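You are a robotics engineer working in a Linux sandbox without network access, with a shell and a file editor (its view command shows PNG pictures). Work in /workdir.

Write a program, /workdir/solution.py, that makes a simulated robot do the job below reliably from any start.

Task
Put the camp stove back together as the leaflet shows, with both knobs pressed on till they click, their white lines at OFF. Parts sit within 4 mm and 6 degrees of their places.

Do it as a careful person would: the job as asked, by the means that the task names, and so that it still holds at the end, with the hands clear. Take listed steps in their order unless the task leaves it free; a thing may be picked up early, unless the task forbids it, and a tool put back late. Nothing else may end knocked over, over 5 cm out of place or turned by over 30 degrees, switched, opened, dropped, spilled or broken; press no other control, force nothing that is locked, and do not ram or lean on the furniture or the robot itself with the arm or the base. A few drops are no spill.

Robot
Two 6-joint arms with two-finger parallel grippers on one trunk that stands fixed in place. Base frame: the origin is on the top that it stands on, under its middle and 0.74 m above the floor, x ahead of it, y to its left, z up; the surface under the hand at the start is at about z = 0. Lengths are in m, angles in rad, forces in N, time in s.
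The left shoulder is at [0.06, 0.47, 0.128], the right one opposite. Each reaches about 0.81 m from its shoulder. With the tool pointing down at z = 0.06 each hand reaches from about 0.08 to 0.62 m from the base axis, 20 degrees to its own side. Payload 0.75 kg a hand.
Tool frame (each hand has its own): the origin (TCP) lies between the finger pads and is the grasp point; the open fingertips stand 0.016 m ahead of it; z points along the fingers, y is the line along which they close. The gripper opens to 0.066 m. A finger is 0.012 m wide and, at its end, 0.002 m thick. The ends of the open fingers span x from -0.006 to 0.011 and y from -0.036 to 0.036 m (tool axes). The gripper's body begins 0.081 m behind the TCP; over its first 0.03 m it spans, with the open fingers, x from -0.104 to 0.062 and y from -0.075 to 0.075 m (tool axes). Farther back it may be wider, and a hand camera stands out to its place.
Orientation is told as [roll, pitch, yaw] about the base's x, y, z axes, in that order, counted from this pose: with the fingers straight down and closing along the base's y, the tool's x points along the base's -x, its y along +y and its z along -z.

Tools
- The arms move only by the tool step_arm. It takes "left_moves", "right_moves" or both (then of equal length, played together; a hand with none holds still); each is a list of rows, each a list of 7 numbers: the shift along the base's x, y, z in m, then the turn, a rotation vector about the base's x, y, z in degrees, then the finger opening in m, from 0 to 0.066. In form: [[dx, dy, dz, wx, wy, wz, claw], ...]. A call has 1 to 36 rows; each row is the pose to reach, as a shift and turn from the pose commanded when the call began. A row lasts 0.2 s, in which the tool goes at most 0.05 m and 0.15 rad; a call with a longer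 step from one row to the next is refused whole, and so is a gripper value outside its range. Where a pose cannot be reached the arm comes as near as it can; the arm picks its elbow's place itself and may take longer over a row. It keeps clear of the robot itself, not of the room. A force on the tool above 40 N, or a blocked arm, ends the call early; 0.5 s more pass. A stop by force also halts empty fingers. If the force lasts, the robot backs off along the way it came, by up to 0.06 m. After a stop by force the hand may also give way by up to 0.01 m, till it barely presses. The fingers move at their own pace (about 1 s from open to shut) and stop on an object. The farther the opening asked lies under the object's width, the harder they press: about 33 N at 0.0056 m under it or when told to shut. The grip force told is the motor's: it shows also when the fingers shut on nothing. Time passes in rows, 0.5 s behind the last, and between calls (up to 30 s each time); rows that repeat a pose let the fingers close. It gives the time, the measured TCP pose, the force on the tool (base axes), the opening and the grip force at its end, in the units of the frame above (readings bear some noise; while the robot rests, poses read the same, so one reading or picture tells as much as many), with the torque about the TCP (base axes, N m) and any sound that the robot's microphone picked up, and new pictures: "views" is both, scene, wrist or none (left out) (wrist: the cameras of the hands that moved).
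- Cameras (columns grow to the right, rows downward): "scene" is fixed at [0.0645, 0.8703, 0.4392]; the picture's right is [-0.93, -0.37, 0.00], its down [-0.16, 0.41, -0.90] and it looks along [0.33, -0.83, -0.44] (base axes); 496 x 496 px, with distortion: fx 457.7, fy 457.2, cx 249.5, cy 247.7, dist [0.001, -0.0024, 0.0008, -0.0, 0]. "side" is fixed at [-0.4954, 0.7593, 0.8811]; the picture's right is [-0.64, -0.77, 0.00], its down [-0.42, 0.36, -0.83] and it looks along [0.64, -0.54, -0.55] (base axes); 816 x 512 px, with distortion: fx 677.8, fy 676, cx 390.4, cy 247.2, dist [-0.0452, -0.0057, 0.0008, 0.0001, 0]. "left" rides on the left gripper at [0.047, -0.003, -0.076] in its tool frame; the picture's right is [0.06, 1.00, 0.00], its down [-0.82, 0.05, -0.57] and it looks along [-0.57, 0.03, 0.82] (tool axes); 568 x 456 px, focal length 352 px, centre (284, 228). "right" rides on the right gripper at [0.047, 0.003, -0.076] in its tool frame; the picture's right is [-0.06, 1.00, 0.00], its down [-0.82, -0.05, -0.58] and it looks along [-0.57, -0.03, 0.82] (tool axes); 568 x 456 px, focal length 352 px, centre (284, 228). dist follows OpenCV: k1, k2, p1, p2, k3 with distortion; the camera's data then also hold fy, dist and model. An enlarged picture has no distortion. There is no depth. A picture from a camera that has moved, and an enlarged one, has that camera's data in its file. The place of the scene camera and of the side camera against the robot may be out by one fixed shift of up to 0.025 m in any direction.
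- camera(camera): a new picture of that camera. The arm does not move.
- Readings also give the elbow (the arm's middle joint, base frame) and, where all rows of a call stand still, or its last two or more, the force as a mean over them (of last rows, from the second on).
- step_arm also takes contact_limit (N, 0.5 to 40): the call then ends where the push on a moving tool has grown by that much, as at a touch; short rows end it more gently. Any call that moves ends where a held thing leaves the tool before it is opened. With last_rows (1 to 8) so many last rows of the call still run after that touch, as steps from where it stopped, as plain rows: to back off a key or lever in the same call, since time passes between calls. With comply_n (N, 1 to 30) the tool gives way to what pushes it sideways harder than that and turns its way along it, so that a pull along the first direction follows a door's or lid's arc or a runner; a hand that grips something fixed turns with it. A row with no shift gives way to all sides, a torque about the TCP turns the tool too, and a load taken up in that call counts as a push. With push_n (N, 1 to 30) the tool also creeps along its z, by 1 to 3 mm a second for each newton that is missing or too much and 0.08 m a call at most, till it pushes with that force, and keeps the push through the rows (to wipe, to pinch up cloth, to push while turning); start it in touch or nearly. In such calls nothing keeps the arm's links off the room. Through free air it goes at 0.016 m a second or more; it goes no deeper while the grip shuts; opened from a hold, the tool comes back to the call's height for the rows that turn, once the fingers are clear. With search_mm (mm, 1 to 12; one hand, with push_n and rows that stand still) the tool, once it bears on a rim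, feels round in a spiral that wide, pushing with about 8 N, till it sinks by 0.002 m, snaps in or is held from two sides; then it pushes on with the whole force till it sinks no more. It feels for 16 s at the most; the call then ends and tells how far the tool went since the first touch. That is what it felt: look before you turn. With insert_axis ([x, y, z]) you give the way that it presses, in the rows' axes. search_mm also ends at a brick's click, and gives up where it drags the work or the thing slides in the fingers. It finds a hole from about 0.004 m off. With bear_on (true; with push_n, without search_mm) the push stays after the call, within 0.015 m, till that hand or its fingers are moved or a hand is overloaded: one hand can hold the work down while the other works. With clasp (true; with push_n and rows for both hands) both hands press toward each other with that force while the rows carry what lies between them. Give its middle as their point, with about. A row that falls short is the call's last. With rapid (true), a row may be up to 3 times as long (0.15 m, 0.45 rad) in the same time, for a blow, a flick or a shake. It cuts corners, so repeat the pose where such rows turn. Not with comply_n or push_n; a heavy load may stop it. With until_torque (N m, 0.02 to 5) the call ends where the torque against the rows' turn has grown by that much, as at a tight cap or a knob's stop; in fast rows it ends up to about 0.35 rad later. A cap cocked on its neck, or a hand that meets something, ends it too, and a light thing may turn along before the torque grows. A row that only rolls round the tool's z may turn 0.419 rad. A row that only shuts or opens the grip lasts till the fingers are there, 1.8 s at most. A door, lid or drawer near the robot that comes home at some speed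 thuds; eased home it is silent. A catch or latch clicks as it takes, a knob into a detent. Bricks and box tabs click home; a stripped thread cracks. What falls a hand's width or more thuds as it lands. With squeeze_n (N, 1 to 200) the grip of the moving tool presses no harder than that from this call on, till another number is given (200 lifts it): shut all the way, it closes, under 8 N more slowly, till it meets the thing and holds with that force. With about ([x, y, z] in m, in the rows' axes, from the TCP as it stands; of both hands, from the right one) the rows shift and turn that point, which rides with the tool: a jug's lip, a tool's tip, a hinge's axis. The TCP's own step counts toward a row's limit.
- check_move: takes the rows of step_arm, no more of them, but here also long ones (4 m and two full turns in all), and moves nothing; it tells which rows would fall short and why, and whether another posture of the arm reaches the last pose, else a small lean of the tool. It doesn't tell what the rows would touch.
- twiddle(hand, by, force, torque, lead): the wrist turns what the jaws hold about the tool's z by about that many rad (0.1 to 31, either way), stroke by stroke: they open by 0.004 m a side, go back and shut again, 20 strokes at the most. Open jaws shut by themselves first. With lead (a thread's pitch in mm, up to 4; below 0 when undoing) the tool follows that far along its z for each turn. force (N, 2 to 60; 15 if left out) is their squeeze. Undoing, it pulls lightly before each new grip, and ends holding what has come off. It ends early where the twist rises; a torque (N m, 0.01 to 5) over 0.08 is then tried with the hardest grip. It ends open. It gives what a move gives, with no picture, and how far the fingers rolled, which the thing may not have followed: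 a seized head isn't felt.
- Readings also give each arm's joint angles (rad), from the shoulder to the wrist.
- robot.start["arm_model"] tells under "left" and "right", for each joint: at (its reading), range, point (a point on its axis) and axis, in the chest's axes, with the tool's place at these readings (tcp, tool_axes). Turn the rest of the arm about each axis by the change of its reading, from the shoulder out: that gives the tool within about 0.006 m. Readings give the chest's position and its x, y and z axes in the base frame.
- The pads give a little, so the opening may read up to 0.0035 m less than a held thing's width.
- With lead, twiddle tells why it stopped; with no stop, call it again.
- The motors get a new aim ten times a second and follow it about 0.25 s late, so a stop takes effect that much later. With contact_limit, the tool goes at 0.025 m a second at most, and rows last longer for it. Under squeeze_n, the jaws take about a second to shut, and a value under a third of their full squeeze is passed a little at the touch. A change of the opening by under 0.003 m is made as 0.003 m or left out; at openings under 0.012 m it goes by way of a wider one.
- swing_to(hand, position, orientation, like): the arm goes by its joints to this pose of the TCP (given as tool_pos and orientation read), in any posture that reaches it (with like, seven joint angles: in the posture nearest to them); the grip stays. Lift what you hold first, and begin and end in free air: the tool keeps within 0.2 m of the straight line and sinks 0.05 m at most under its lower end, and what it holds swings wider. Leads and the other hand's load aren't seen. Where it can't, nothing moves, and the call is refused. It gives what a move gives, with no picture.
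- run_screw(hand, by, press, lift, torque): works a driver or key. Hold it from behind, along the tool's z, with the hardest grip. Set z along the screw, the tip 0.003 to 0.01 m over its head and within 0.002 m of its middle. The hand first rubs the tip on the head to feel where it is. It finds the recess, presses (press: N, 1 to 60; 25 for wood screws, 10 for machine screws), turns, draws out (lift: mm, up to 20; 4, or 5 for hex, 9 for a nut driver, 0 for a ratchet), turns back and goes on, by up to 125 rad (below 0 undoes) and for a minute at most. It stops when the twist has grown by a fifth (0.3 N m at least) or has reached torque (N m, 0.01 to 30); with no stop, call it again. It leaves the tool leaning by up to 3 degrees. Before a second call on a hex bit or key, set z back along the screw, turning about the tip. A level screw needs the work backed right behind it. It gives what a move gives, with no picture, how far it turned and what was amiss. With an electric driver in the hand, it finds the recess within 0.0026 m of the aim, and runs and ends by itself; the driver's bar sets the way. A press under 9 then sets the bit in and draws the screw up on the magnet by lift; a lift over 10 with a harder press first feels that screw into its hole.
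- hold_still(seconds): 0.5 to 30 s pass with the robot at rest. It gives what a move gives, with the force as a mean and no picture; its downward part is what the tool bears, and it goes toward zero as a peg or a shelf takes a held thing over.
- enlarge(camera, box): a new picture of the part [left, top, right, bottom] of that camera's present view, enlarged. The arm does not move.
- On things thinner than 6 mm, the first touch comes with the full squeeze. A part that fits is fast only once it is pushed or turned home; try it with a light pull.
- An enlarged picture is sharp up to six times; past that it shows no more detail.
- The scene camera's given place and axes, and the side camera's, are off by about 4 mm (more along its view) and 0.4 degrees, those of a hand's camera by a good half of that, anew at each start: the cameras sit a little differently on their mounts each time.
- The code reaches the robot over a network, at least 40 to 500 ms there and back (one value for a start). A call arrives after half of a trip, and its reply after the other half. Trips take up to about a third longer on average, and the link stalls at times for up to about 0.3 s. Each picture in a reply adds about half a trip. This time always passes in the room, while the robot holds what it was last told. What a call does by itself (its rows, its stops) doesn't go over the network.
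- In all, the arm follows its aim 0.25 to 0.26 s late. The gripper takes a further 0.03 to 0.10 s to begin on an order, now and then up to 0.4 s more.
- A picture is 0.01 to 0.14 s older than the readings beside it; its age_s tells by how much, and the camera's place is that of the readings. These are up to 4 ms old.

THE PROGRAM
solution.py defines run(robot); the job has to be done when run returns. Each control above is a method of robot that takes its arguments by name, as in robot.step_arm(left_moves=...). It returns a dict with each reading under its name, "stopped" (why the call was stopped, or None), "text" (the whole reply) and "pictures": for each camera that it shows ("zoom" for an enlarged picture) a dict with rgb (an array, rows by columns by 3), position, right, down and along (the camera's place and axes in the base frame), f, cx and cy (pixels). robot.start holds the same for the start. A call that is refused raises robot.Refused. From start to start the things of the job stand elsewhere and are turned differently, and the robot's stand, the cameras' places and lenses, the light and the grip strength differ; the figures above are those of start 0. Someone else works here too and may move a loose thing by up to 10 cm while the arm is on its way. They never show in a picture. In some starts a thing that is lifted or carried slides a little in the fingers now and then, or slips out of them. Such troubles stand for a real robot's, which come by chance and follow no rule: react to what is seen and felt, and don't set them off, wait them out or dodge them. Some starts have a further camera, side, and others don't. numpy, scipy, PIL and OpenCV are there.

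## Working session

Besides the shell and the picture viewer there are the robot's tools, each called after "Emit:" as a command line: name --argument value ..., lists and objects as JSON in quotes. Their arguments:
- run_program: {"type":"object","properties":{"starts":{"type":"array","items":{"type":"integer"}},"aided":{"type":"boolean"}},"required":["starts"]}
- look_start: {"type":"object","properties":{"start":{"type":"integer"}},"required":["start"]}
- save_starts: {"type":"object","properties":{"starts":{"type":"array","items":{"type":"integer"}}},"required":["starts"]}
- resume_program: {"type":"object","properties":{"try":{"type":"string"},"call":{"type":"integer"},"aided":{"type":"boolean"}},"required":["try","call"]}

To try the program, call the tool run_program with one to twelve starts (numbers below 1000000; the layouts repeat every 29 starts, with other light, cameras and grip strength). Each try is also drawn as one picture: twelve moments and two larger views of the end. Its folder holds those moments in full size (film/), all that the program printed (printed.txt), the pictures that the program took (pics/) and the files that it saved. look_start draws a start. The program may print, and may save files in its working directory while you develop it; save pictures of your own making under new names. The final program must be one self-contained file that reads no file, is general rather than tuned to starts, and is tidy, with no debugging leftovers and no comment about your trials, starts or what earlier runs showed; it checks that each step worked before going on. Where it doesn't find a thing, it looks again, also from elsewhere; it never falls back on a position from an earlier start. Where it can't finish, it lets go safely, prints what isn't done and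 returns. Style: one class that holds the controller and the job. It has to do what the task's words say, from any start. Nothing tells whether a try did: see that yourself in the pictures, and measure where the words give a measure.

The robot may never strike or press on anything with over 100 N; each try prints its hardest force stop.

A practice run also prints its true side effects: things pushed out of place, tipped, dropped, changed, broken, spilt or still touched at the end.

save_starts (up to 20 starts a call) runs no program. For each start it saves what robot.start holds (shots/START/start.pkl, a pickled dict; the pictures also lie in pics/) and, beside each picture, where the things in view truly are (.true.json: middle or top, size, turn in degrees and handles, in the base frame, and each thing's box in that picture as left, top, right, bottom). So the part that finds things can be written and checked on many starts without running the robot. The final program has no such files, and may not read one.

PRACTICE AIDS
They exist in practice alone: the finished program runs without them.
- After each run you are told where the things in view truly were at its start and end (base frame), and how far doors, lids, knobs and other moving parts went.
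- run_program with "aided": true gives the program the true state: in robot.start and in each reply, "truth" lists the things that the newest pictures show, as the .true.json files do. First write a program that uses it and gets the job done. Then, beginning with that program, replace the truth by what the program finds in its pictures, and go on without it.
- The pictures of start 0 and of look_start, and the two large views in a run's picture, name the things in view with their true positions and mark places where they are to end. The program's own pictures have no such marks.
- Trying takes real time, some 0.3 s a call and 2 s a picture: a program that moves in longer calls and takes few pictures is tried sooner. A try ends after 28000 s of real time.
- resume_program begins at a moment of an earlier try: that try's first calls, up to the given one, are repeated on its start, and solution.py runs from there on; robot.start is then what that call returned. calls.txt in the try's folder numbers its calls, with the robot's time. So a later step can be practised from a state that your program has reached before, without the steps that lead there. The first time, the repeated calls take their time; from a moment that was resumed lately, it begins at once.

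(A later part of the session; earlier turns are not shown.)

```bash
cd /workdir; ls -la --time-style=full-iso runs/006_start0 runs/006_start1 | grep -v '^d.*\.$'; cat runs/006_start*/printed.txt | head; cat > dev/kin.py <<'E'
import numpy as np
from scipy.spatial.transform import Rotation as Rot
R0=np.diag([-1.,1,-1])
J=[0,1,3,4,5,6]
def rod(a,t):
    K=np.array([[0,-a[2],a[1]],[a[2],0,-a[0]],[-a[1],a[0],0]]); return np.eye(3)+np.sin(t)*K+(1-np.cos(t))*K@K
class Arm:
    def __init__(s,start,h):
        m=start['arm_model'][h]; C=np.array(start['chest axes']).T; c=np.array(start['chest position'])
        s.at=np.array(m['at'])[J]; s.pt=np.array(m['point'])[J]@C.T+c; a=np.array(m['axis'])[J]@C.T; s.ax=a/np.linalg.norm(a,axis=1,keepdims=True)
        s.tcp=C@m['tcp']+c; u,_,v=np.linalg.svd(C@np.array(m['tool_axes']).T); s.R=u@v; s.range=np.array(m['range'])[J]
    def fk(s,q,jac=False):
        R=np.eye(3); t=np.zeros(3); A=[];P=[]
        for i in range(6):
            A.append(R@s.ax[i]); P.append(R@s.pt[i]+t)
            Ri=rod(s.ax[i],q[i]-s.at[i]); t=R@(s.pt[i]-Ri@s.pt[i])+t; R=R@Ri
        p=R@s.tcp+t
        if jac: A=np.array(A); P=np.array(P); return p,R@s.R,np.vstack([np.cross(A,p-P).T,A.T]),A,P
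        return p,R@s.R
    def ik(s,p,R,q):
        q=np.array(q,float)
        for _ in range(40):
            p0,Rc,Jm,_,_=s.fk(q,True); e=np.r_[p-p0,Rot.from_matrix(R@Rc.T).as_rotvec()]
            d=np.linalg.solve(Jm.T@Jm+1e-6*np.eye(6),Jm.T@e); q+=d*min(1,.3/max(abs(d).max(),1e-9))
            if abs(d).max()<1e-7: break
        return q
def readpose(r,h): return np.array(r[h+'_tool_pos']),Rot.from_euler('xyz',r[h+'_orientation']).as_matrix()@R0
E
cat > /tmp/an.py <<'E'
import sys,pickle; sys.path.insert(0,'/workdir/dev')
from kin import *
np.set_printoptions(suppress=True,linewidth=200,precision=1)
L=pickle.load(open(sys.argv[1],'rb'))
A={h:Arm(L[0][1],h) for h in('left','right')}
prev={}
for t,r in L[1:]:
    h=r['hand']; q=np.array(r[h+'_joint angles'])[J]; p,R=readpose(r,h); pf,Rf=A[h].fk(q)
    qr=A[h].ik(p,R,q); qc=A[h].ik(*r['cmd'],q)
    dq=qr-prev.get(h,qr); prev[h]=qr
    if t!='small' or sys.argv[2]=='1':print(t[:2],h[0],'c',(r['cmd'][0]*1000).round(0),'p-c',(p-r['cmd'][0])*1000,'qc-q',((qc-qr)*1000).round(0),'dq',(dq*1000).round(0),'F',np.array(r[h+'_contact_force']).round(0), 'fk',round(np.linalg.norm(pf-p)*1000,1))
E
python3 /tmp/an.py runs/006_start0/log.pkl 1 | head -112
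```

```text
runs/006_start0:
total 42752
-rw-r--r-- 1 agent agent     2571 1970-01-01 00:00:00.000000000 +0000 calls.txt
drwxr-xr-x 2 agent agent     4096 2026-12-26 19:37:13.741157063 +0000 film
-rw-r--r-- 1 agent agent  1052061 1970-01-01 00:00:00.000000000 +0000 film.png
-rw-r--r-- 1 agent agent 42698968 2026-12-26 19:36:57.021156452 +0000 log.pkl
drwxr-xr-x 2 agent agent     4096 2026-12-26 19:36:56.941379715 +0000 pics
-rw-r--r-- 1 agent agent        0 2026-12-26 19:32:11.385146012 +0000 printed.txt
-rw-r--r-- 1 agent agent     3346 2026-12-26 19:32:10.920863773 +0000 solution.py

runs/006_start1:
total 42824
-rw-r--r-- 1 agent agent     2586 1970-01-01 00:00:00.000000000 +0000 calls.txt
drwxr-xr-x 2 agent agent     4096 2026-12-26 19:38:30.933159884 +0000 film
-rw-r--r-- 1 agent agent  1126100 1970-01-01 00:00:00.000000000 +0000 film.png
-rw-r--r-- 1 agent agent 42698970 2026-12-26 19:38:07.473159027 +0000 log.pkl
drwxr-xr-x 2 agent agent     4096 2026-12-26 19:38:07.441356993 +0000 pics
-rw-r--r-- 1 agent agent        0 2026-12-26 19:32:11.952785982 +0000 printed.txt
-rw-r--r-- 1 agent agent     3346 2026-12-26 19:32:11.435121563 +0000 solution.py
 l c [300. 350. 240.] p-c [ 0.6 -2.8  1.8] qc-q [ -6. -10.  15.  -3. -10.  -6.] dq [0. 0. 0. 0. 0. 0.] F [ 7. -4.  4.] fk 0.2
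a r c [ 330. -140.  170.] p-c [-3.1  1.5 -9.2] qc-q [ -8. -16.  -8.  -1.   3.  -3.] dq [0. 0. 0. 0. 0. 0.] F [ 7. 10.  2.] fk 0.4
sm r c [ 332. -140.  170.] p-c [-3.4  0.1 -8.9] qc-q [ -6. -11. -14.  -1.   4.  -2.] dq [-5. -0. -1. -0.  1. -5.] F [ 1.  4. -2.] fk 0.6
sm r c [ 334. -140.  170.] p-c [-4.2 -0.6 -8.1] qc-q [ -7.  -5. -19.  -0.   6.  -3.] dq [-3. -2. -0. -0. -1. -2.] F [-2. -1. -5.] fk 0.3
sm r c [ 336. -140.  170.] p-c [-3.8 -1.  -4.8] qc-q [ -4.  -1. -15.  -2.   1.  -0.] dq [ -6.   0. -11.   2.   7.  -7.] F [-2. -2. -4.] fk 0.8
sm r c [ 338. -140.  170.] p-c [-3.4 -1.4 -3.2] qc-q [ -4.   3. -15.  -1.   2.  -0.] dq [-4.  0. -6. -1.  1. -3.] F [-4. -3. -4.] fk 0.4
sm r c [ 340. -140.  170.] p-c [-3.1 -1.8 -1.4] qc-q [ -2.   8. -16.  -1.   3.   2.] dq [-5. -0. -6.  0.  1. -6.] F [-4. -5. -3.] fk 0.1
sm r c [ 342. -140.  170.] p-c [-4.  -1.4  0.7] qc-q [ -4.  12. -15.  -2.   2.  -0.] dq [-2.  0. -7.  0.  4. -2.] F [-5. -5. -3.] fk 0.3
sm r c [ 344. -140.  170.] p-c [-3.9 -1.8  2.6] qc-q [ -4.  17. -16.  -0.   3.   0.] dq [-4. -0. -6. -1.  1. -4.] F [-6. -6. -4.] fk 0.3
sm r c [ 346. -140.  170.] p-c [-3.  -2.2  4.6] qc-q [ -2.  20. -14.  -1.   2.   2.] dq [-6.  1. -9.  0.  2. -5.] F [-7. -7. -4.] fk 0.7
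sm r c [ 348. -140.  170.] p-c [-3.  -2.8  4.4] qc-q [ -1.  22. -17.  -1.   4.   3.] dq [-4.  3. -4.  0.  1. -4.] F [-7. -8. -3.] fk 0.3
sm r c [ 350. -140.  170.] p-c [-2.3 -3.1  4. ] qc-q [  1.  21. -17.  -1.   5.   4.] dq [-5.  6. -7.  0.  1. -5.] F [-6. -8. -3.] fk 0.4
sm r c [ 348. -140.  170.] p-c [-0.3 -3.2  4.2] qc-q [ 5. 16. -9. -2.  0.  9.] dq [-1.  1. -2.  2.  2. -1.] F [-3. -4. -2.] fk 0.3
sm r c [ 346. -140.  170.] p-c [ 1.2 -2.9  4.2] qc-q [ 7. 11. -2. -2. -3.  9.] dq [ 2.  0. -0. -1.  1.  3.] F [-1. -1. -0.] fk 0.4
sm r c [ 344. -140.  170.] p-c [ 0.3 -1.7  3. ] qc-q [ 4.  8. -1. -1. -2.  6.] dq [ 7. -2.  6. -1. -3.  7.] F [4. 4. 3.] fk 0.5
sm r c [ 342. -140.  170.] p-c [ 1.  -1.9  2. ] qc-q [ 5.  3.  3. -2. -7.  7.] dq [2. 1. 2. 0. 3. 2.] F [4. 5. 2.] fk 0.6
sm r c [ 340. -140.  170.] p-c [ 1.8 -1.7  0.7] qc-q [ 6. -3.  7. -0. -9.  7.] dq [ 3.  1.  3. -1.  1.  4.] F [4. 6. 4.] fk 0.7
sm r c [ 338. -140.  170.] p-c [ 1.8 -2.5 -2.1] qc-q [ 7. -7.  3. -1. -9. 10.] dq [ 2. -1. 10.  1. -3.  1.] F [6. 7. 3.] fk 0.6
sm r c [ 336. -140.  170.] p-c [ 0.8 -1.1 -3.3] qc-q [  3. -10.   4.  -1.  -8.   6.] dq [ 8. -1.  6. -0. -2.  7.] F [7. 6. 3.] fk 0.4
sm r c [ 334. -140.  170.] p-c [ 1.  -1.7 -6.5] qc-q [  4. -15.  -0.  -0.  -6.   9.] dq [ 2.  0. 10. -0. -4.  1.] F [8. 8. 2.] fk 0.8
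sm r c [ 332. -140.  170.] p-c [ 0.8 -1.4 -6.6] qc-q [  4. -16.   1.  -2.  -7.   9.] dq [ 4. -3.  5.  2. -0.  3.] F [9. 8. 2.] fk 0.8
sm r c [ 330. -140.  170.] p-c [ 0.9 -1.5 -6.5] qc-q [  5. -16.   1.  -2.  -8.   7.] dq [ 3. -4.  6.  0. -2.  5.] F [8. 9. 1.] fk 0.5
sm r c [ 328. -140.  170.] p-c [ 2.  -1.7 -6.6] qc-q [  7. -18.   4.  -2.  -8.  10.] dq [ 1. -2.  4.  0. -1.  1.] F [8. 9. 1.] fk 0.3
sm r c [ 326. -140.  170.] p-c [ 1.9 -1.6 -6.5] qc-q [  7. -18.   4.  -2.  -8.   9.] dq [ 4. -4.  6.  0. -2.  4.] F [9. 9. 2.] fk 0.3
sm r c [ 324. -140.  170.] p-c [ 1.7 -1.4 -6.3] qc-q [  6. -17.   3.  -1.  -7.   8.] dq [ 5. -5.  7. -1. -3.  5.] F [8. 9. 3.] fk 0.3
sm r c [ 322. -140.  170.] p-c [ 1.5 -1.1 -6.2] qc-q [  5. -17.   4.  -1.  -8.   7.] dq [ 4. -4.  5.  0. -1.  4.] F [7. 8. 2.] fk 0.3
sm r c [ 330. -140.  170.] p-c [-3.6 -2.5 -5.5] qc-q [ -2.  -1. -16.  -2.  -2.   2.] dq [ -8.   1.  -4.   1.   1. -10.] F [-2. -2. -3.] fk 0.7
sm r c [ 330. -138.  170.] p-c [-1.5 -2.8 -2.2] qc-q [  2.   4. -13.  -2.   1.   6.] dq [ -1.  -0. -11.   0.  -0.  -0.] F [-4. -4. -4.] fk 0.8
sm r c [ 330. -136.  170.] p-c [-1.  -3.9 -0.6] qc-q [  5.   9. -16.  -2.   2.   7.] dq [ 1. -0. -5. -0.  1.  2.] F [-4. -5. -4.] fk 0.6
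sm r c [ 330. -134.  170.] p-c [-0.5 -3.8  3.3] qc-q [  5.  15. -11.  -1.   0.   7.] dq [  3.  -1. -12.  -1.   4.   3.] F [-6. -7. -3.] fk 0.1
sm r c [ 330. -132.  170.] p-c [-1.1 -4.1  4.7] qc-q [  5.  21. -14.  -1.   1.   5.] dq [ 3.  0. -5.  0.  1.  5.] F [-6. -8. -3.] fk 1.0
sm r c [ 330. -130.  170.] p-c [-0.7 -3.5  5.4] qc-q [  5.  20. -11.  -2.   1.   5.] dq [  3.   6. -11.   0.   3.   3.] F [-7. -8. -3.] fk 0.5
sm r c [ 330. -128.  170.] p-c [-1.  -3.6  6.3] qc-q [  4.  21. -10.  -2.  -1.   6.] dq [ 3.  4. -9. -0.  5.  1.] F [-6. -9. -4.] fk 0.6
sm r c [ 330. -126.  170.] p-c [-1.2 -3.4  5.9] qc-q [  3.  21. -11.  -2.  -0.   6.] dq [ 4.  6. -7. -0.  1.  4.] F [-6. -8. -4.] fk 0.6
sm r c [ 330. -124.  170.] p-c [-0.7 -4.   5.6] qc-q [  5.  21. -13.  -2.   1.   7.] dq [ 1.  5. -6. -0.  1.  1.] F [-5. -8. -3.] fk 0.5
sm r c [ 330. -122.  170.] p-c [-1.  -3.7  6.5] qc-q [  4.  24. -13.  -1.   2.   6.] dq [ 4.  3. -8. -0.  2.  4.] F [-6. -8. -4.] fk 0.6
sm r c [ 330. -120.  170.] p-c [-0.9 -4.4  6.1] qc-q [  5.  24. -15.  -0.   2.   7.] dq [ 2.  5. -6. -1.  3.  2.] F [-6. -9. -4.] fk 0.4
sm r c [ 330. -122.  170.] p-c [-1.2 -2.1  6.2] qc-q [ 1. 19. -8. -1.  1.  4.] dq [ 0. -1.  1.  1. -2.  0.] F [-3. -4. -1.] fk 0.4
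sm r c [ 330. -124.  170.] p-c [-1.1 -0.1  6.2] qc-q [-2. 13.  2. -0. -3.  0.] dq [ 0.  1. -2. -1.  2.  1.] F [0. 2. 1.] fk 0.4
sm r c [ 330. -126.  170.] p-c [-1.   0.3  4.4] qc-q [-2.  7.  5. -1. -6.  1.] dq [-3.  0.  6.  1. -0. -4.] F [2. 4. 3.] fk 0.6
sm r c [ 330. -128.  170.] p-c [-1.5  0.4  1.3] qc-q [-3.  1.  3. -0. -7. -0.] dq [-2.  1.  9. -0. -1. -2.] F [4. 6. 4.] fk 0.4
sm r c [ 330. -130.  170.] p-c [-1.6  0.2 -1.7] qc-q [-3. -5.  1. -1. -6.  0.] dq [-3. -0. 10.  1. -3. -3.] F [5. 8. 3.] fk 0.4
sm r c [ 330. -132.  170.] p-c [-1.3  0.4 -3.9] qc-q [ -3. -10.   1.  -0.  -5.  -1.] dq [-3. -0.  8. -1. -3. -2.] F [6. 9. 3.] fk 0.4
sm r c [ 330. -134.  170.] p-c [-0.7  0.2 -5.6] qc-q [ -1. -14.   1.  -1.  -6.  -0.] dq [-4. -1.  7.  0. -2. -4.] F [ 7. 10.  1.] fk 0.5
sm r c [ 330. -136.  170.] p-c [-0.5  0.8 -6.4] qc-q [ -2. -16.   2.  -1.  -4.  -1.] dq [-2. -3.  7. -0. -4. -2.] F [7. 9. 1.] fk 0.6
sm r c [ 330. -138.  170.] p-c [-0.8 -0.1 -6.3] qc-q [ -1. -15.   1.  -1.  -7.   1.] dq [-4. -6.  9.  0.  0. -5.] F [7. 9. 3.] fk 0.1
sm r c [ 330. -140.  170.] p-c [-0.4  0.5 -6.2] qc-q [ -1. -18.   4.  -1.  -8.   1.] dq [-3. -3.  4. -0. -1. -3.] F [ 8. 11.  1.] fk 0.7
sm r c [ 330. -142.  170.] p-c [-1.   0.4 -6.2] qc-q [ -2. -15.   1.  -2.  -5.   1.] dq [-3. -8. 11.  1. -5. -3.] F [ 8. 10.  1.] fk 0.3
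sm r c [ 330. -144.  170.] p-c [-0.5  0.5 -6.1] qc-q [ -1. -16.   3.  -2.  -6.   2.] dq [-4. -4.  5. -0. -1. -4.] F [6. 9. 2.] fk 0.2
sm r c [ 330. -146.  170.] p-c [-0.3  0.6 -5.6] qc-q [ -1. -17.   5.  -2.  -8.   3.] dq [-3. -5.  5. -0. -0. -4.] F [7. 9. 2.] fk 0.4
sm r c [ 330. -148.  170.] p-c [ 0.1  0.7 -6.2] qc-q [ -1. -17.   4.  -0.  -5.   3.] dq [-3. -5.  9. -2. -5. -4.] F [7. 9. 2.] fk 0.4
sm r c [ 330. -140.  170.] p-c [ 0.1 -3.6 -2.1] qc-q [  6.   5. -14.  -1.   3.   8.] dq [  5.  -1. -13.   0.   1.   7.] F [-2. -4. -4.] fk 0.7
sm r c [ 330. -140.  172.] p-c [-0.3 -3.8 -3. ] qc-q [  5.   5. -17.  -1.   5.   8.] dq [ 0. -1. -2.  0.  5.  0.] F [-3. -3. -3.] fk 0.6
sm r c [ 330. -140.  174.] p-c [-0.2 -3.7 -3.1] qc-q [  6.   3. -15.  -2.   4.   8.] dq [-1.  1. -7.  2.  8. -1.] F [-2. -4. -4.] fk 0.5
sm r c [ 330. -140.  176.] p-c [ 0.3 -3.1 -2.3] qc-q [  5.   2. -10.  -1.   1.   8.] dq [  1.   1. -10.  -2.   8.   1.] F [-3. -4. -4.] fk 0.7
sm r c [ 330. -140.  178.] p-c [-0.4 -3.4 -3.9] qc-q [  5.   2. -16.  -1.   4.   7.] dq [ 1. -1. -1.  0.  4.  1.] F [-2. -3. -3.] fk 0.8
sm r c [ 330. -140.  180.] p-c [-0.6 -3.4 -4. ] qc-q [  4.   2. -17.  -1.   5.   7.] dq [ 0. -1. -5.  0.  6.  0.] F [-3. -3. -5.] fk 0.4
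sm r c [ 330. -140.  182.] p-c [-0.3 -3.1 -3.8] qc-q [  5.   1. -14.  -1.   3.   7.] dq [-0.  1. -8. -0.  8. -0.] F [-2. -4. -4.] fk 0.6
sm r c [ 330. -140.  184.] p-c [-0.7 -3.6 -5.1] qc-q [  4.   1. -18.   0.   5.   6.] dq [ 1. -0. -2. -1.  5.  1.] F [-2. -2. -4.] fk 0.5
sm r c [ 330. -140.  186.] p-c [-0.4 -3.1 -4.6] qc-q [  4.   0. -16.  -1.   4.   7.] dq [-0.  0. -9.  1.  7. -0.] F [-2. -3. -5.] fk 0.5
sm r c [ 330. -140.  188.] p-c [-0.4 -2.8 -4.6] qc-q [  4.   0. -16.  -1.   6.   6.] dq [ 1. -1. -6. -0.  5.  1.] F [-1. -2. -4.] fk 0.4
sm r c [ 330. -140.  190.] p-c [-0.6 -3.2 -6. ] qc-q [  4.  -0. -20.  -1.   7.   6.] dq [-0.  0. -2.  0.  5. -0.] F [-3. -3. -4.] fk 0.3
sm r c [ 330. -140.  188.] p-c [-0.5 -3.  -3.7] qc-q [  4.  -1. -12.  -1.  -0.   6.] dq [ 0.  1. -2.  0.  1.  0.] F [-2. -3. -4.] fk 0.4
sm r c [ 330. -140.  186.] p-c [-0.3 -2.7 -1.5] qc-q [ 4.  1. -6. -1. -5.  6.] dq [ 0. -1.  0. -0. -2.  0.] F [2. 2. 1.] fk 0.5
sm r c [ 330. -140.  184.] p-c [ 0.  -2.   0.6] qc-q [ 3.  3. -2. -0. -5.  5.] dq [ 1. -1.  2. -1. -6.  1.] F [1. 3. 0.] fk 0.6
sm r c [ 330. -140.  182.] p-c [ 0.6 -1.4  1.7] qc-q [ 4.  1.  4. -1. -7.  6.] dq [-0.  2.  1.  1. -4. -0.] F [4. 4. 3.] fk 0.7
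sm r c [ 330. -140.  180.] p-c [ 0.1 -1.8  0.7] qc-q [ 3.  3. -2. -1. -3.  5.] dq [  0.  -1.  12.   0. -11.   0.] F [4. 5. 3.] fk 0.6
sm r c [ 330. -140.  178.] p-c [ 0.  -1.9  0.9] qc-q [ 3.  4. -3. -1. -3.  5.] dq [ 0.  0.  6.  0. -6.  0.] F [5. 5. 3.] fk 0.4
sm r c [ 330. -140.  176.] p-c [-0.2 -2.1  1.1] qc-q [ 3.  5. -3. -1. -4.  5.] dq [ 0. -0.  7.  0. -6.  0.] F [5. 5. 3.] fk 0.6
sm r c [ 330. -140.  174.] p-c [-0.2 -1.2  2.6] qc-q [ 2.  6.  1. -1. -5.  4.] dq [ 1.  0.  2.  0. -5.  1.] F [3. 4. 3.] fk 0.3
sm r c [ 330. -140.  172.] p-c [-0.4 -2.   1.7] qc-q [ 3.  6. -3. -2. -4.  5.] dq [-1.  0.  9.  0. -7. -1.] F [4. 5. 2.] fk 0.7
sm r c [ 330. -140.  170.] p-c [-0.4 -1.4  3.1] qc-q [ 2.  7.  1. -1. -6.  4.] dq [ 1. -0.  2. -0. -5.  1.] F [4. 4. 4.] fk 0.5
sm r c [ 330. -140.  168.] p-c [-0.9 -2.   2.2] qc-q [ 1.  8. -4.  0. -4.  3.] dq [ 1. -0. 10. -1. -8.  1.] F [4. 5. 3.] fk 0.5
sm r c [ 330. -140.  166.] p-c [-0.8 -1.5  2.5] qc-q [ 1.  9. -4.  0. -2.  3.] dq [ 1.  0.  5. -0. -8.  1.] F [4. 5. 3.] fk 0.6
sm r c [ 330. -140.  164.] p-c [-0.7 -1.8  3.3] qc-q [ 1. 10. -3.  0. -4.  3.] dq [-1. -0.  4.  0. -4. -1.] F [3. 4. 3.] fk 0.6
sm r c [ 330. -140.  162.] p-c [-1.1 -2.   3. ] qc-q [ 1. 11. -6.  0. -3.  3.] dq [ 0. -0.  8. -0. -8.  0.] F [4. 4. 3.] fk 0.3
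sm r c [ 330. -140.  170.] p-c [-1.7 -2.9 -2.1] qc-q [  1.   8. -18.  -0.   6.   3.] dq [-1. -0. -9.  1. 17. -1.] F [-2. -4. -4.] fk 0.2
ho r c [ 330. -140.  170.] p-c [-1.7 -2.8 -1.5] qc-q [  2.   8. -17.  -1.   5.   4.] dq [-0. -1. -1.  1.  1. -0.] F [-2. -2. -2.] fk 0.3
ho r c [ 330. -140.  170.] p-c [-1.5 -2.4 -0.9] qc-q [  1.   7. -13.  -0.   3.   3.] dq [ 1.  1. -3. -1.  2.  1.] F [-1. -1. -2.] fk 0.4
ho r c [ 330. -140.  170.] p-c [-1.5 -2.3  0. ] qc-q [  1.   8. -12.  -2.   2.   4.] dq [-0. -1. -1.  1.  1. -1.] F [ 0. -0. -2.] fk 0.4
ho r c [ 330. -140.  170.] p-c [-1.4 -2.2  0.5] qc-q [  1.   9. -11.   0.   2.   3.] dq [ 1. -1. -1. -2.  0.  1.] F [ 0.  0. -1.] fk 0.2
ra r c [ 272. -104.  152.] p-c [ 1.5 -1.8 -5.2] qc-q [ 11. -15.   4. -13. -11.  11.] dq [ 175.  -23.  115.  -41. -136. -546.] F [ 6. 10.  2.] fk 0.4
ra r c [ 316. -153.  184.] p-c [-2.4 -1.6 -7.1] qc-q [ -5.  -6. -15.   7.   2.  -3.] dq [-210.   -1.  -98.  130.  210.  654.] F [-1. -0. -5.] fk 0.6
ra r c [ 246. -119.  164.] p-c [ 0.  -0.6 -4.1] qc-q [  3. -11.   2.  -6.  -6.   3.] dq [ 301.  -96.  190. -229. -212.  -64.] F [ 4. 10.  2.] fk 0.4
ra r c [ 228. -166.  200.] p-c [ 1.5  2.5 -0. ] qc-q [ -2. -10.  11.   3.  -1.  -6.] dq [-140. -223.  135.  238.    5.  -26.] F [4. 8. 2.] fk 0.3
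ra r c [ 335. -125.  183.] p-c [-6.3 -3.3  4.5] qc-q [ -3.  27. -22.  -7.   0.  -5.] dq [-113.  228. -225.  -77.  -90. -108.] F [-5. -5. -2.] fk 0.7
ra r c [ 272. -180.  190.] p-c [ 0.2  1.2 -2.3] qc-q [  3. -10.   3.  -9.  -3.  -0.] dq [ -45.  -94.  112.  142.  219. -524.] F [6. 7. 0.] fk 0.4
ra r c [ 206. -142.  177.] p-c [-1.4 -2.3 -1.6] qc-q [ -5.   4.  -9.   8.  -1. -15.] dq [ 251.  -73.  125.  -69. -155.  940.] F [ 3.  4. -0.] fk 0.3
ra r c [ 283. -167.  207.] p-c [-4.6 -2.9  4.2] qc-q [  0.  23. -15. -10.   0.  -2.] dq [-206.   59. -194.   -9.  170. -630.] F [-7. -6. -4.] fk 0.5
ra r c [ 221. -116.  195.] p-c [ 1.8  0.2 -1.4] qc-q [ 8. -9.  7. -7. -6.  6.] dq [ 229.   -2.   68.  -55. -170.  -43.] F [3. 8. 3.] fk 0.7
ra r c [ 227. -183.  208.] p-c [-2.8 -1.1  2.7] qc-q [  1.   7.  -0. -10.  -9.  -5.] dq [-109.    1.  -60.   26.  369. -166.] F [-4. -3. -4.] fk 0.4
ra r c [ 238. -189.  192.] p-c [-2.3 -1.  10. ] qc-q [  2.  21.  10. -10. -15.   4.] dq [-13.  -1.  30. -48. -38. 111.] F [-0.  2.  4.] fk 0.4
ra r c [ 230. -132.  204.] p-c [ 0.3 -0.7 -0.8] qc-q [ 11. -11.  12. -18. -21.  11.] dq [ 122.  -16.   10.  -53. -253.  -95.] F [4. 9. 3.] fk 0.7
ra r c [ 325. -152.  187.] p-c [-2.5 -4.   7. ] qc-q [  0.  26. -11.   5.  -2.  -0.] dq [-318.  121. -116.  185.   18.  557.] F [-7. -6. -4.] fk 0.5
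ra r c [ 316. -110.  193.] p-c [-1.5 -4.4  5.6] qc-q [  5.  27. -22.  -4.   8.  -5.] dq [ 131.  262. -392. -114.  356.  -58.] F [ -8. -11.  -5.] fk 0.5
ra r c [ 316. -184.  206.] p-c [ 0.   1.4 -2.5] qc-q [  0. -13.   8.  -5.  -8.   6.] dq [ -57. -265.  357. -102. -198.   14.] F [6. 9. 3.] fk 0.6
ra r c [ 297. -174.  172.] p-c [ 0.8 -1.8 -2.2] qc-q [  3. -10.   5.   2. -13.   3.] dq [  66.  -30.  154.  -30. -155.  238.] F [7. 8. 2.] fk 0.7
ra r c [ 215. -133.  170.] p-c [ 0.2 -4.7  5.6] qc-q [  6.  25. -13.  -1.   1.  -6.] dq [ 178.   -5.  -19.  124.   77. -524.] F [-2. -6. -2.] fk 0.3
ra r c [ 321. -133.  205.] p-c [-0.  -0.9  4.5] qc-q [ 3. 13. -4. -3.  5.  8.] dq [-187.  208. -395.  -77.  206.  162.] F [-6. -8. -5.] fk 0.7
ra r c [ 339. -168.  161.] p-c [ 1.1 -0.5 -4.3] qc-q [  0. -15.   7.   6. -10.  10.] dq [-100. -159.  402.   24. -432.  161.] F [7. 8. 1.] fk 0.8
ra r c [ 298. -178.  170.] p-c [-0.  -2.6 -4.7] qc-q [  6.  -5. -10.  -3.   1.  -2.] dq [  28.   -3.  -30.   67.  227. -295.] F [ 0. -0. -5.] fk 0.7
ra r c [ 282. -114.  198.] p-c [-1.4 -3.1  4.6] qc-q [  3.  18. -10.  -4.   1.   5.] dq [ 167.   82. -239.  -75.   90.  215.] F [-5. -9. -4.] fk 0.5
ra r c [ 215. -172.  163.] p-c [-0.5 -0.4 -0.1] qc-q [ -1.  -5.   6.   1. -12.  -3.] dq [  90. -289.  499.  -12. -276.  154.] F [4. 8. 2.] fk 0.2
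ra r c [ 336. -120.  203.] p-c [-5.  -2.6  5.3] qc-q [ -0.  24. -19. -10.   1.  -4.] dq [-287.  358. -611.  215.  298. -720.] F [-8. -8. -5.] fk 0.7
ra r c [ 297. -145.  146.] p-c [ 0.3 -1.9 -5.6] qc-q [  8.  -8.  -7. -10.   2.  12.] dq [ 186.  -96.  366. -332. -248.  483.] F [6. 8. 0.] fk 0.5
ra r c [ 271. -119.  164.] p-c [-2.  -3.9  4.9] qc-q [  4.  23. -15.  -7.   1.   1.] dq [  54.   31. -143.   77.  160. -247.] F [-4. -9. -3.] fk 0.5
ra r c [ 335. -154.  164.] p-c [-1.2  0.1 -4.5] qc-q [  3. -13.   3. -10. -11.   6.] dq [-247.  -86.  154.  158. -278. -361.] F [6. 9. 1.] fk 0.4
ra r c [ 226. -155.  159.] p-c [ 4.4 -0.2 -1. ] qc-q [ 15. -15.  14.  -7. -13.  12.] dq [ 166. -155.  200.   89.   18.  152.] F [ 6.  8. -1.] fk 0.5
ra r c [ 288. -128.  182.] p-c [-2.6 -3.1  5. ] qc-q [  2.  23. -14.  -6.   3.   7.] dq [ -47.   99. -220.  -72.   53.  484.] F [-5. -7. -3.] fk 0.8
ra r c [ 228. -101.  201.] p-c [-1.6 -3.1  6.6] qc-q [  0.  23. -10.  -1.   1.  -4.] dq [ 183.  116. -231.  -55.  322.  163.] F [-3. -8. -4.] fk 0.2
ra r c [ 253. -145.  141.] p-c [-1.3 -1.8 11. ] qc-q [-0. 30. -2.  0. -5. -3.] dq [-132.   18.  171.   43.  -64. -278.] F [0. 0. 4.] fk 0.4
 r c [ 300. -350.  240.] p-c [1.  1.5 4.6] qc-q [  5.  -7.  22. -11. -17.   6.] dq [-540. -491.  243.  -57.   72. -228.] F [6. 3. 2.] fk 0.6Exception ignored on flushing sys.stdout:
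BrokenPipeError: [Errno 32] Broken pipe
```

```bash
cd /workdir; cat > /tmp/an2.py <<'E'
import sys,pickle; sys.path.insert(0,'/workdir/dev')
from kin import *
np.set_printoptions(suppress=True,linewidth=200,precision=2)
for f in ('runs/006_start0/log.pkl','runs/006_start1/log.pkl'):
  L=pickle.load(open(f,'rb'))
  A={h:Arm(L[0][1],h) for h in('left','right')}
  for hh in('right','left'):
    X=[];Y=[];D=[];prev=None
    for t,r in L[1:]:
        h=r['hand']
        if h!=hh: continue
        q=np.array(r[h+'_joint angles'])[J]; p,R=readpose(r,h)
        qr=A[h].ik(p,R,q); qc=A[h].ik(*r['cmd'],q); Jm=A[h].fk(qr,True)[2]
        X.append(qc-qr); Y.append(Jm.T@np.r_[r[h+'_contact_force'],r[h+'_moment']]); D.append(qr-(qr if prev is None else prev)); prev=qr
    X,Y,D=map(np.array,(X,Y,D))
    print(f,hh)
    for j in range(6):
        a=np.polyfit(Y[:,j],X[:,j],1); e=X[:,j]-np.polyval(a,Y[:,j])
        up=D[:,j]>.03; dn=D[:,j]<-.03
        print(j,'K %.1f off %.1f rms %.1f'%(1/a[0],a[1]*1000,e.std()*1000),' lag up %.1f+-%.1f dn %.1f+-%.1f'%(X[up,j].mean()*1e3,X[up,j].std()*1e3,X[dn,j].mean()*1e3,X[dn,j].std()*1e3),' tau up %.2f+-%.2f dn %.2f+-%.2f'%(Y[up,j].mean(),Y[up,j].std(),Y[dn,j].mean(),Y[dn,j].std()))
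E
python3 /tmp/an2.py
```

```text
runs/006_start0/log.pkl right
0 K -145.9 off 2.2 rms 3.2  lag up 5.0+-5.0 dn 0.4+-2.5  tau up -0.15+-0.25 dn 0.28+-0.28
1 K 261.2 off 1.9 rms 13.3  lag up 22.8+-4.0 dn -9.5+-5.1  tau up 0.71+-0.18 dn 0.05+-0.17
2 K -319.2 off -6.2 rms 5.1  lag up 5.3+-7.2 dn -12.9+-6.1  tau up -2.49+-0.72 dn 2.65+-0.72
3 K -200.8 off -2.0 rms 3.6  lag up -3.0+-5.9 dn -5.9+-5.9  tau up -0.03+-0.14 dn 0.02+-0.14
4 K 374.1 off -1.5 rms 4.0  lag up -0.3+-5.9 dn -8.3+-6.0  tau up 0.85+-1.31 dn -1.25+-1.09
5 K -14.1 off 3.6 rms 4.2  lag up 2.8+-7.5 dn 0.8+-5.7  tau up -0.01+-0.02 dn 0.01+-0.02
runs/006_start0/log.pkl left
0 K -406.5 off -0.4 rms 4.4  lag up 1.6+-3.5 dn -2.7+-4.5  tau up -0.16+-0.36 dn 0.43+-0.16
1 K 54.8 off -8.7 rms 9.8  lag up 13.8+-4.6 dn -15.8+-6.9  tau up 0.98+-0.27 dn -0.05+-0.51
2 K -327.8 off -8.4 rms 8.7  lag up -0.6+-7.9 dn -17.4+-8.9  tau up -2.96+-0.21 dn 3.27+-0.27
3 K 79.7 off 2.7 rms 6.0  lag up 5.5+-6.0 dn 0.1+-5.1  tau up -0.03+-0.08 dn 0.05+-0.14
4 K 325.2 off 1.2 rms 7.5  lag up 9.4+-5.5 dn -4.4+-6.5  tau up 1.93+-0.31 dn -1.24+-1.20
5 K -16.3 off 0.3 rms 5.0  lag up 0.7+-5.7 dn -2.1+-5.5  tau up -0.01+-0.02 dn 0.03+-0.03
runs/006_start1/log.pkl right
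0 K -272.1 off 2.0 rms 2.7  lag up 4.4+-2.7 dn 1.8+-4.0  tau up -0.21+-0.16 dn 0.15+-0.22
1 K 237.8 off -0.9 rms 11.7  lag up 16.5+-4.4 dn -10.7+-4.6  tau up 0.79+-0.21 dn -0.12+-0.16
2 K -352.9 off -5.7 rms 4.6  lag up 3.4+-5.5 dn -11.6+-7.1  tau up -2.63+-0.57 dn 2.69+-0.68
3 K -1309.2 off -1.8 rms 3.3  lag up -4.3+-5.5 dn -4.5+-5.4  tau up -0.04+-0.18 dn 0.01+-0.15
4 K 319.7 off -0.7 rms 3.6  lag up 0.3+-4.8 dn -7.5+-5.9  tau up 0.86+-1.25 dn -1.20+-1.00
5 K -24.7 off 2.6 rms 3.1  lag up 3.4+-4.2 dn 1.8+-4.8  tau up -0.03+-0.02 dn 0.02+-0.02
runs/006_start1/log.pkl left
0 K -827.3 off 0.1 rms 3.1  lag up 1.0+-3.3 dn -1.0+-2.8  tau up -0.24+-0.24 dn 0.36+-0.29
1 K 58.8 off -10.3 rms 11.5  lag up 18.4+-3.1 dn -17.0+-4.1  tau up 1.21+-0.38 dn 0.07+-0.60
2 K -315.6 off -8.6 rms 6.6  lag up 0.2+-5.1 dn -21.0+-5.1  tau up -3.46+-0.16 dn 3.91+-0.37
3 K -900.9 off 0.2 rms 6.5  lag up 1.5+-6.0 dn -1.0+-6.7  tau up -0.08+-0.15 dn -0.01+-0.15
4 K 381.0 off 2.5 rms 5.2  lag up 8.9+-5.9 dn -0.4+-5.3  tau up 2.29+-0.35 dn -1.50+-1.48
5 K 31.6 off 0.1 rms 4.7  lag up -0.4+-2.8 dn -0.5+-5.2  tau up -0.02+-0.02 dn 0.01+-0.03
```

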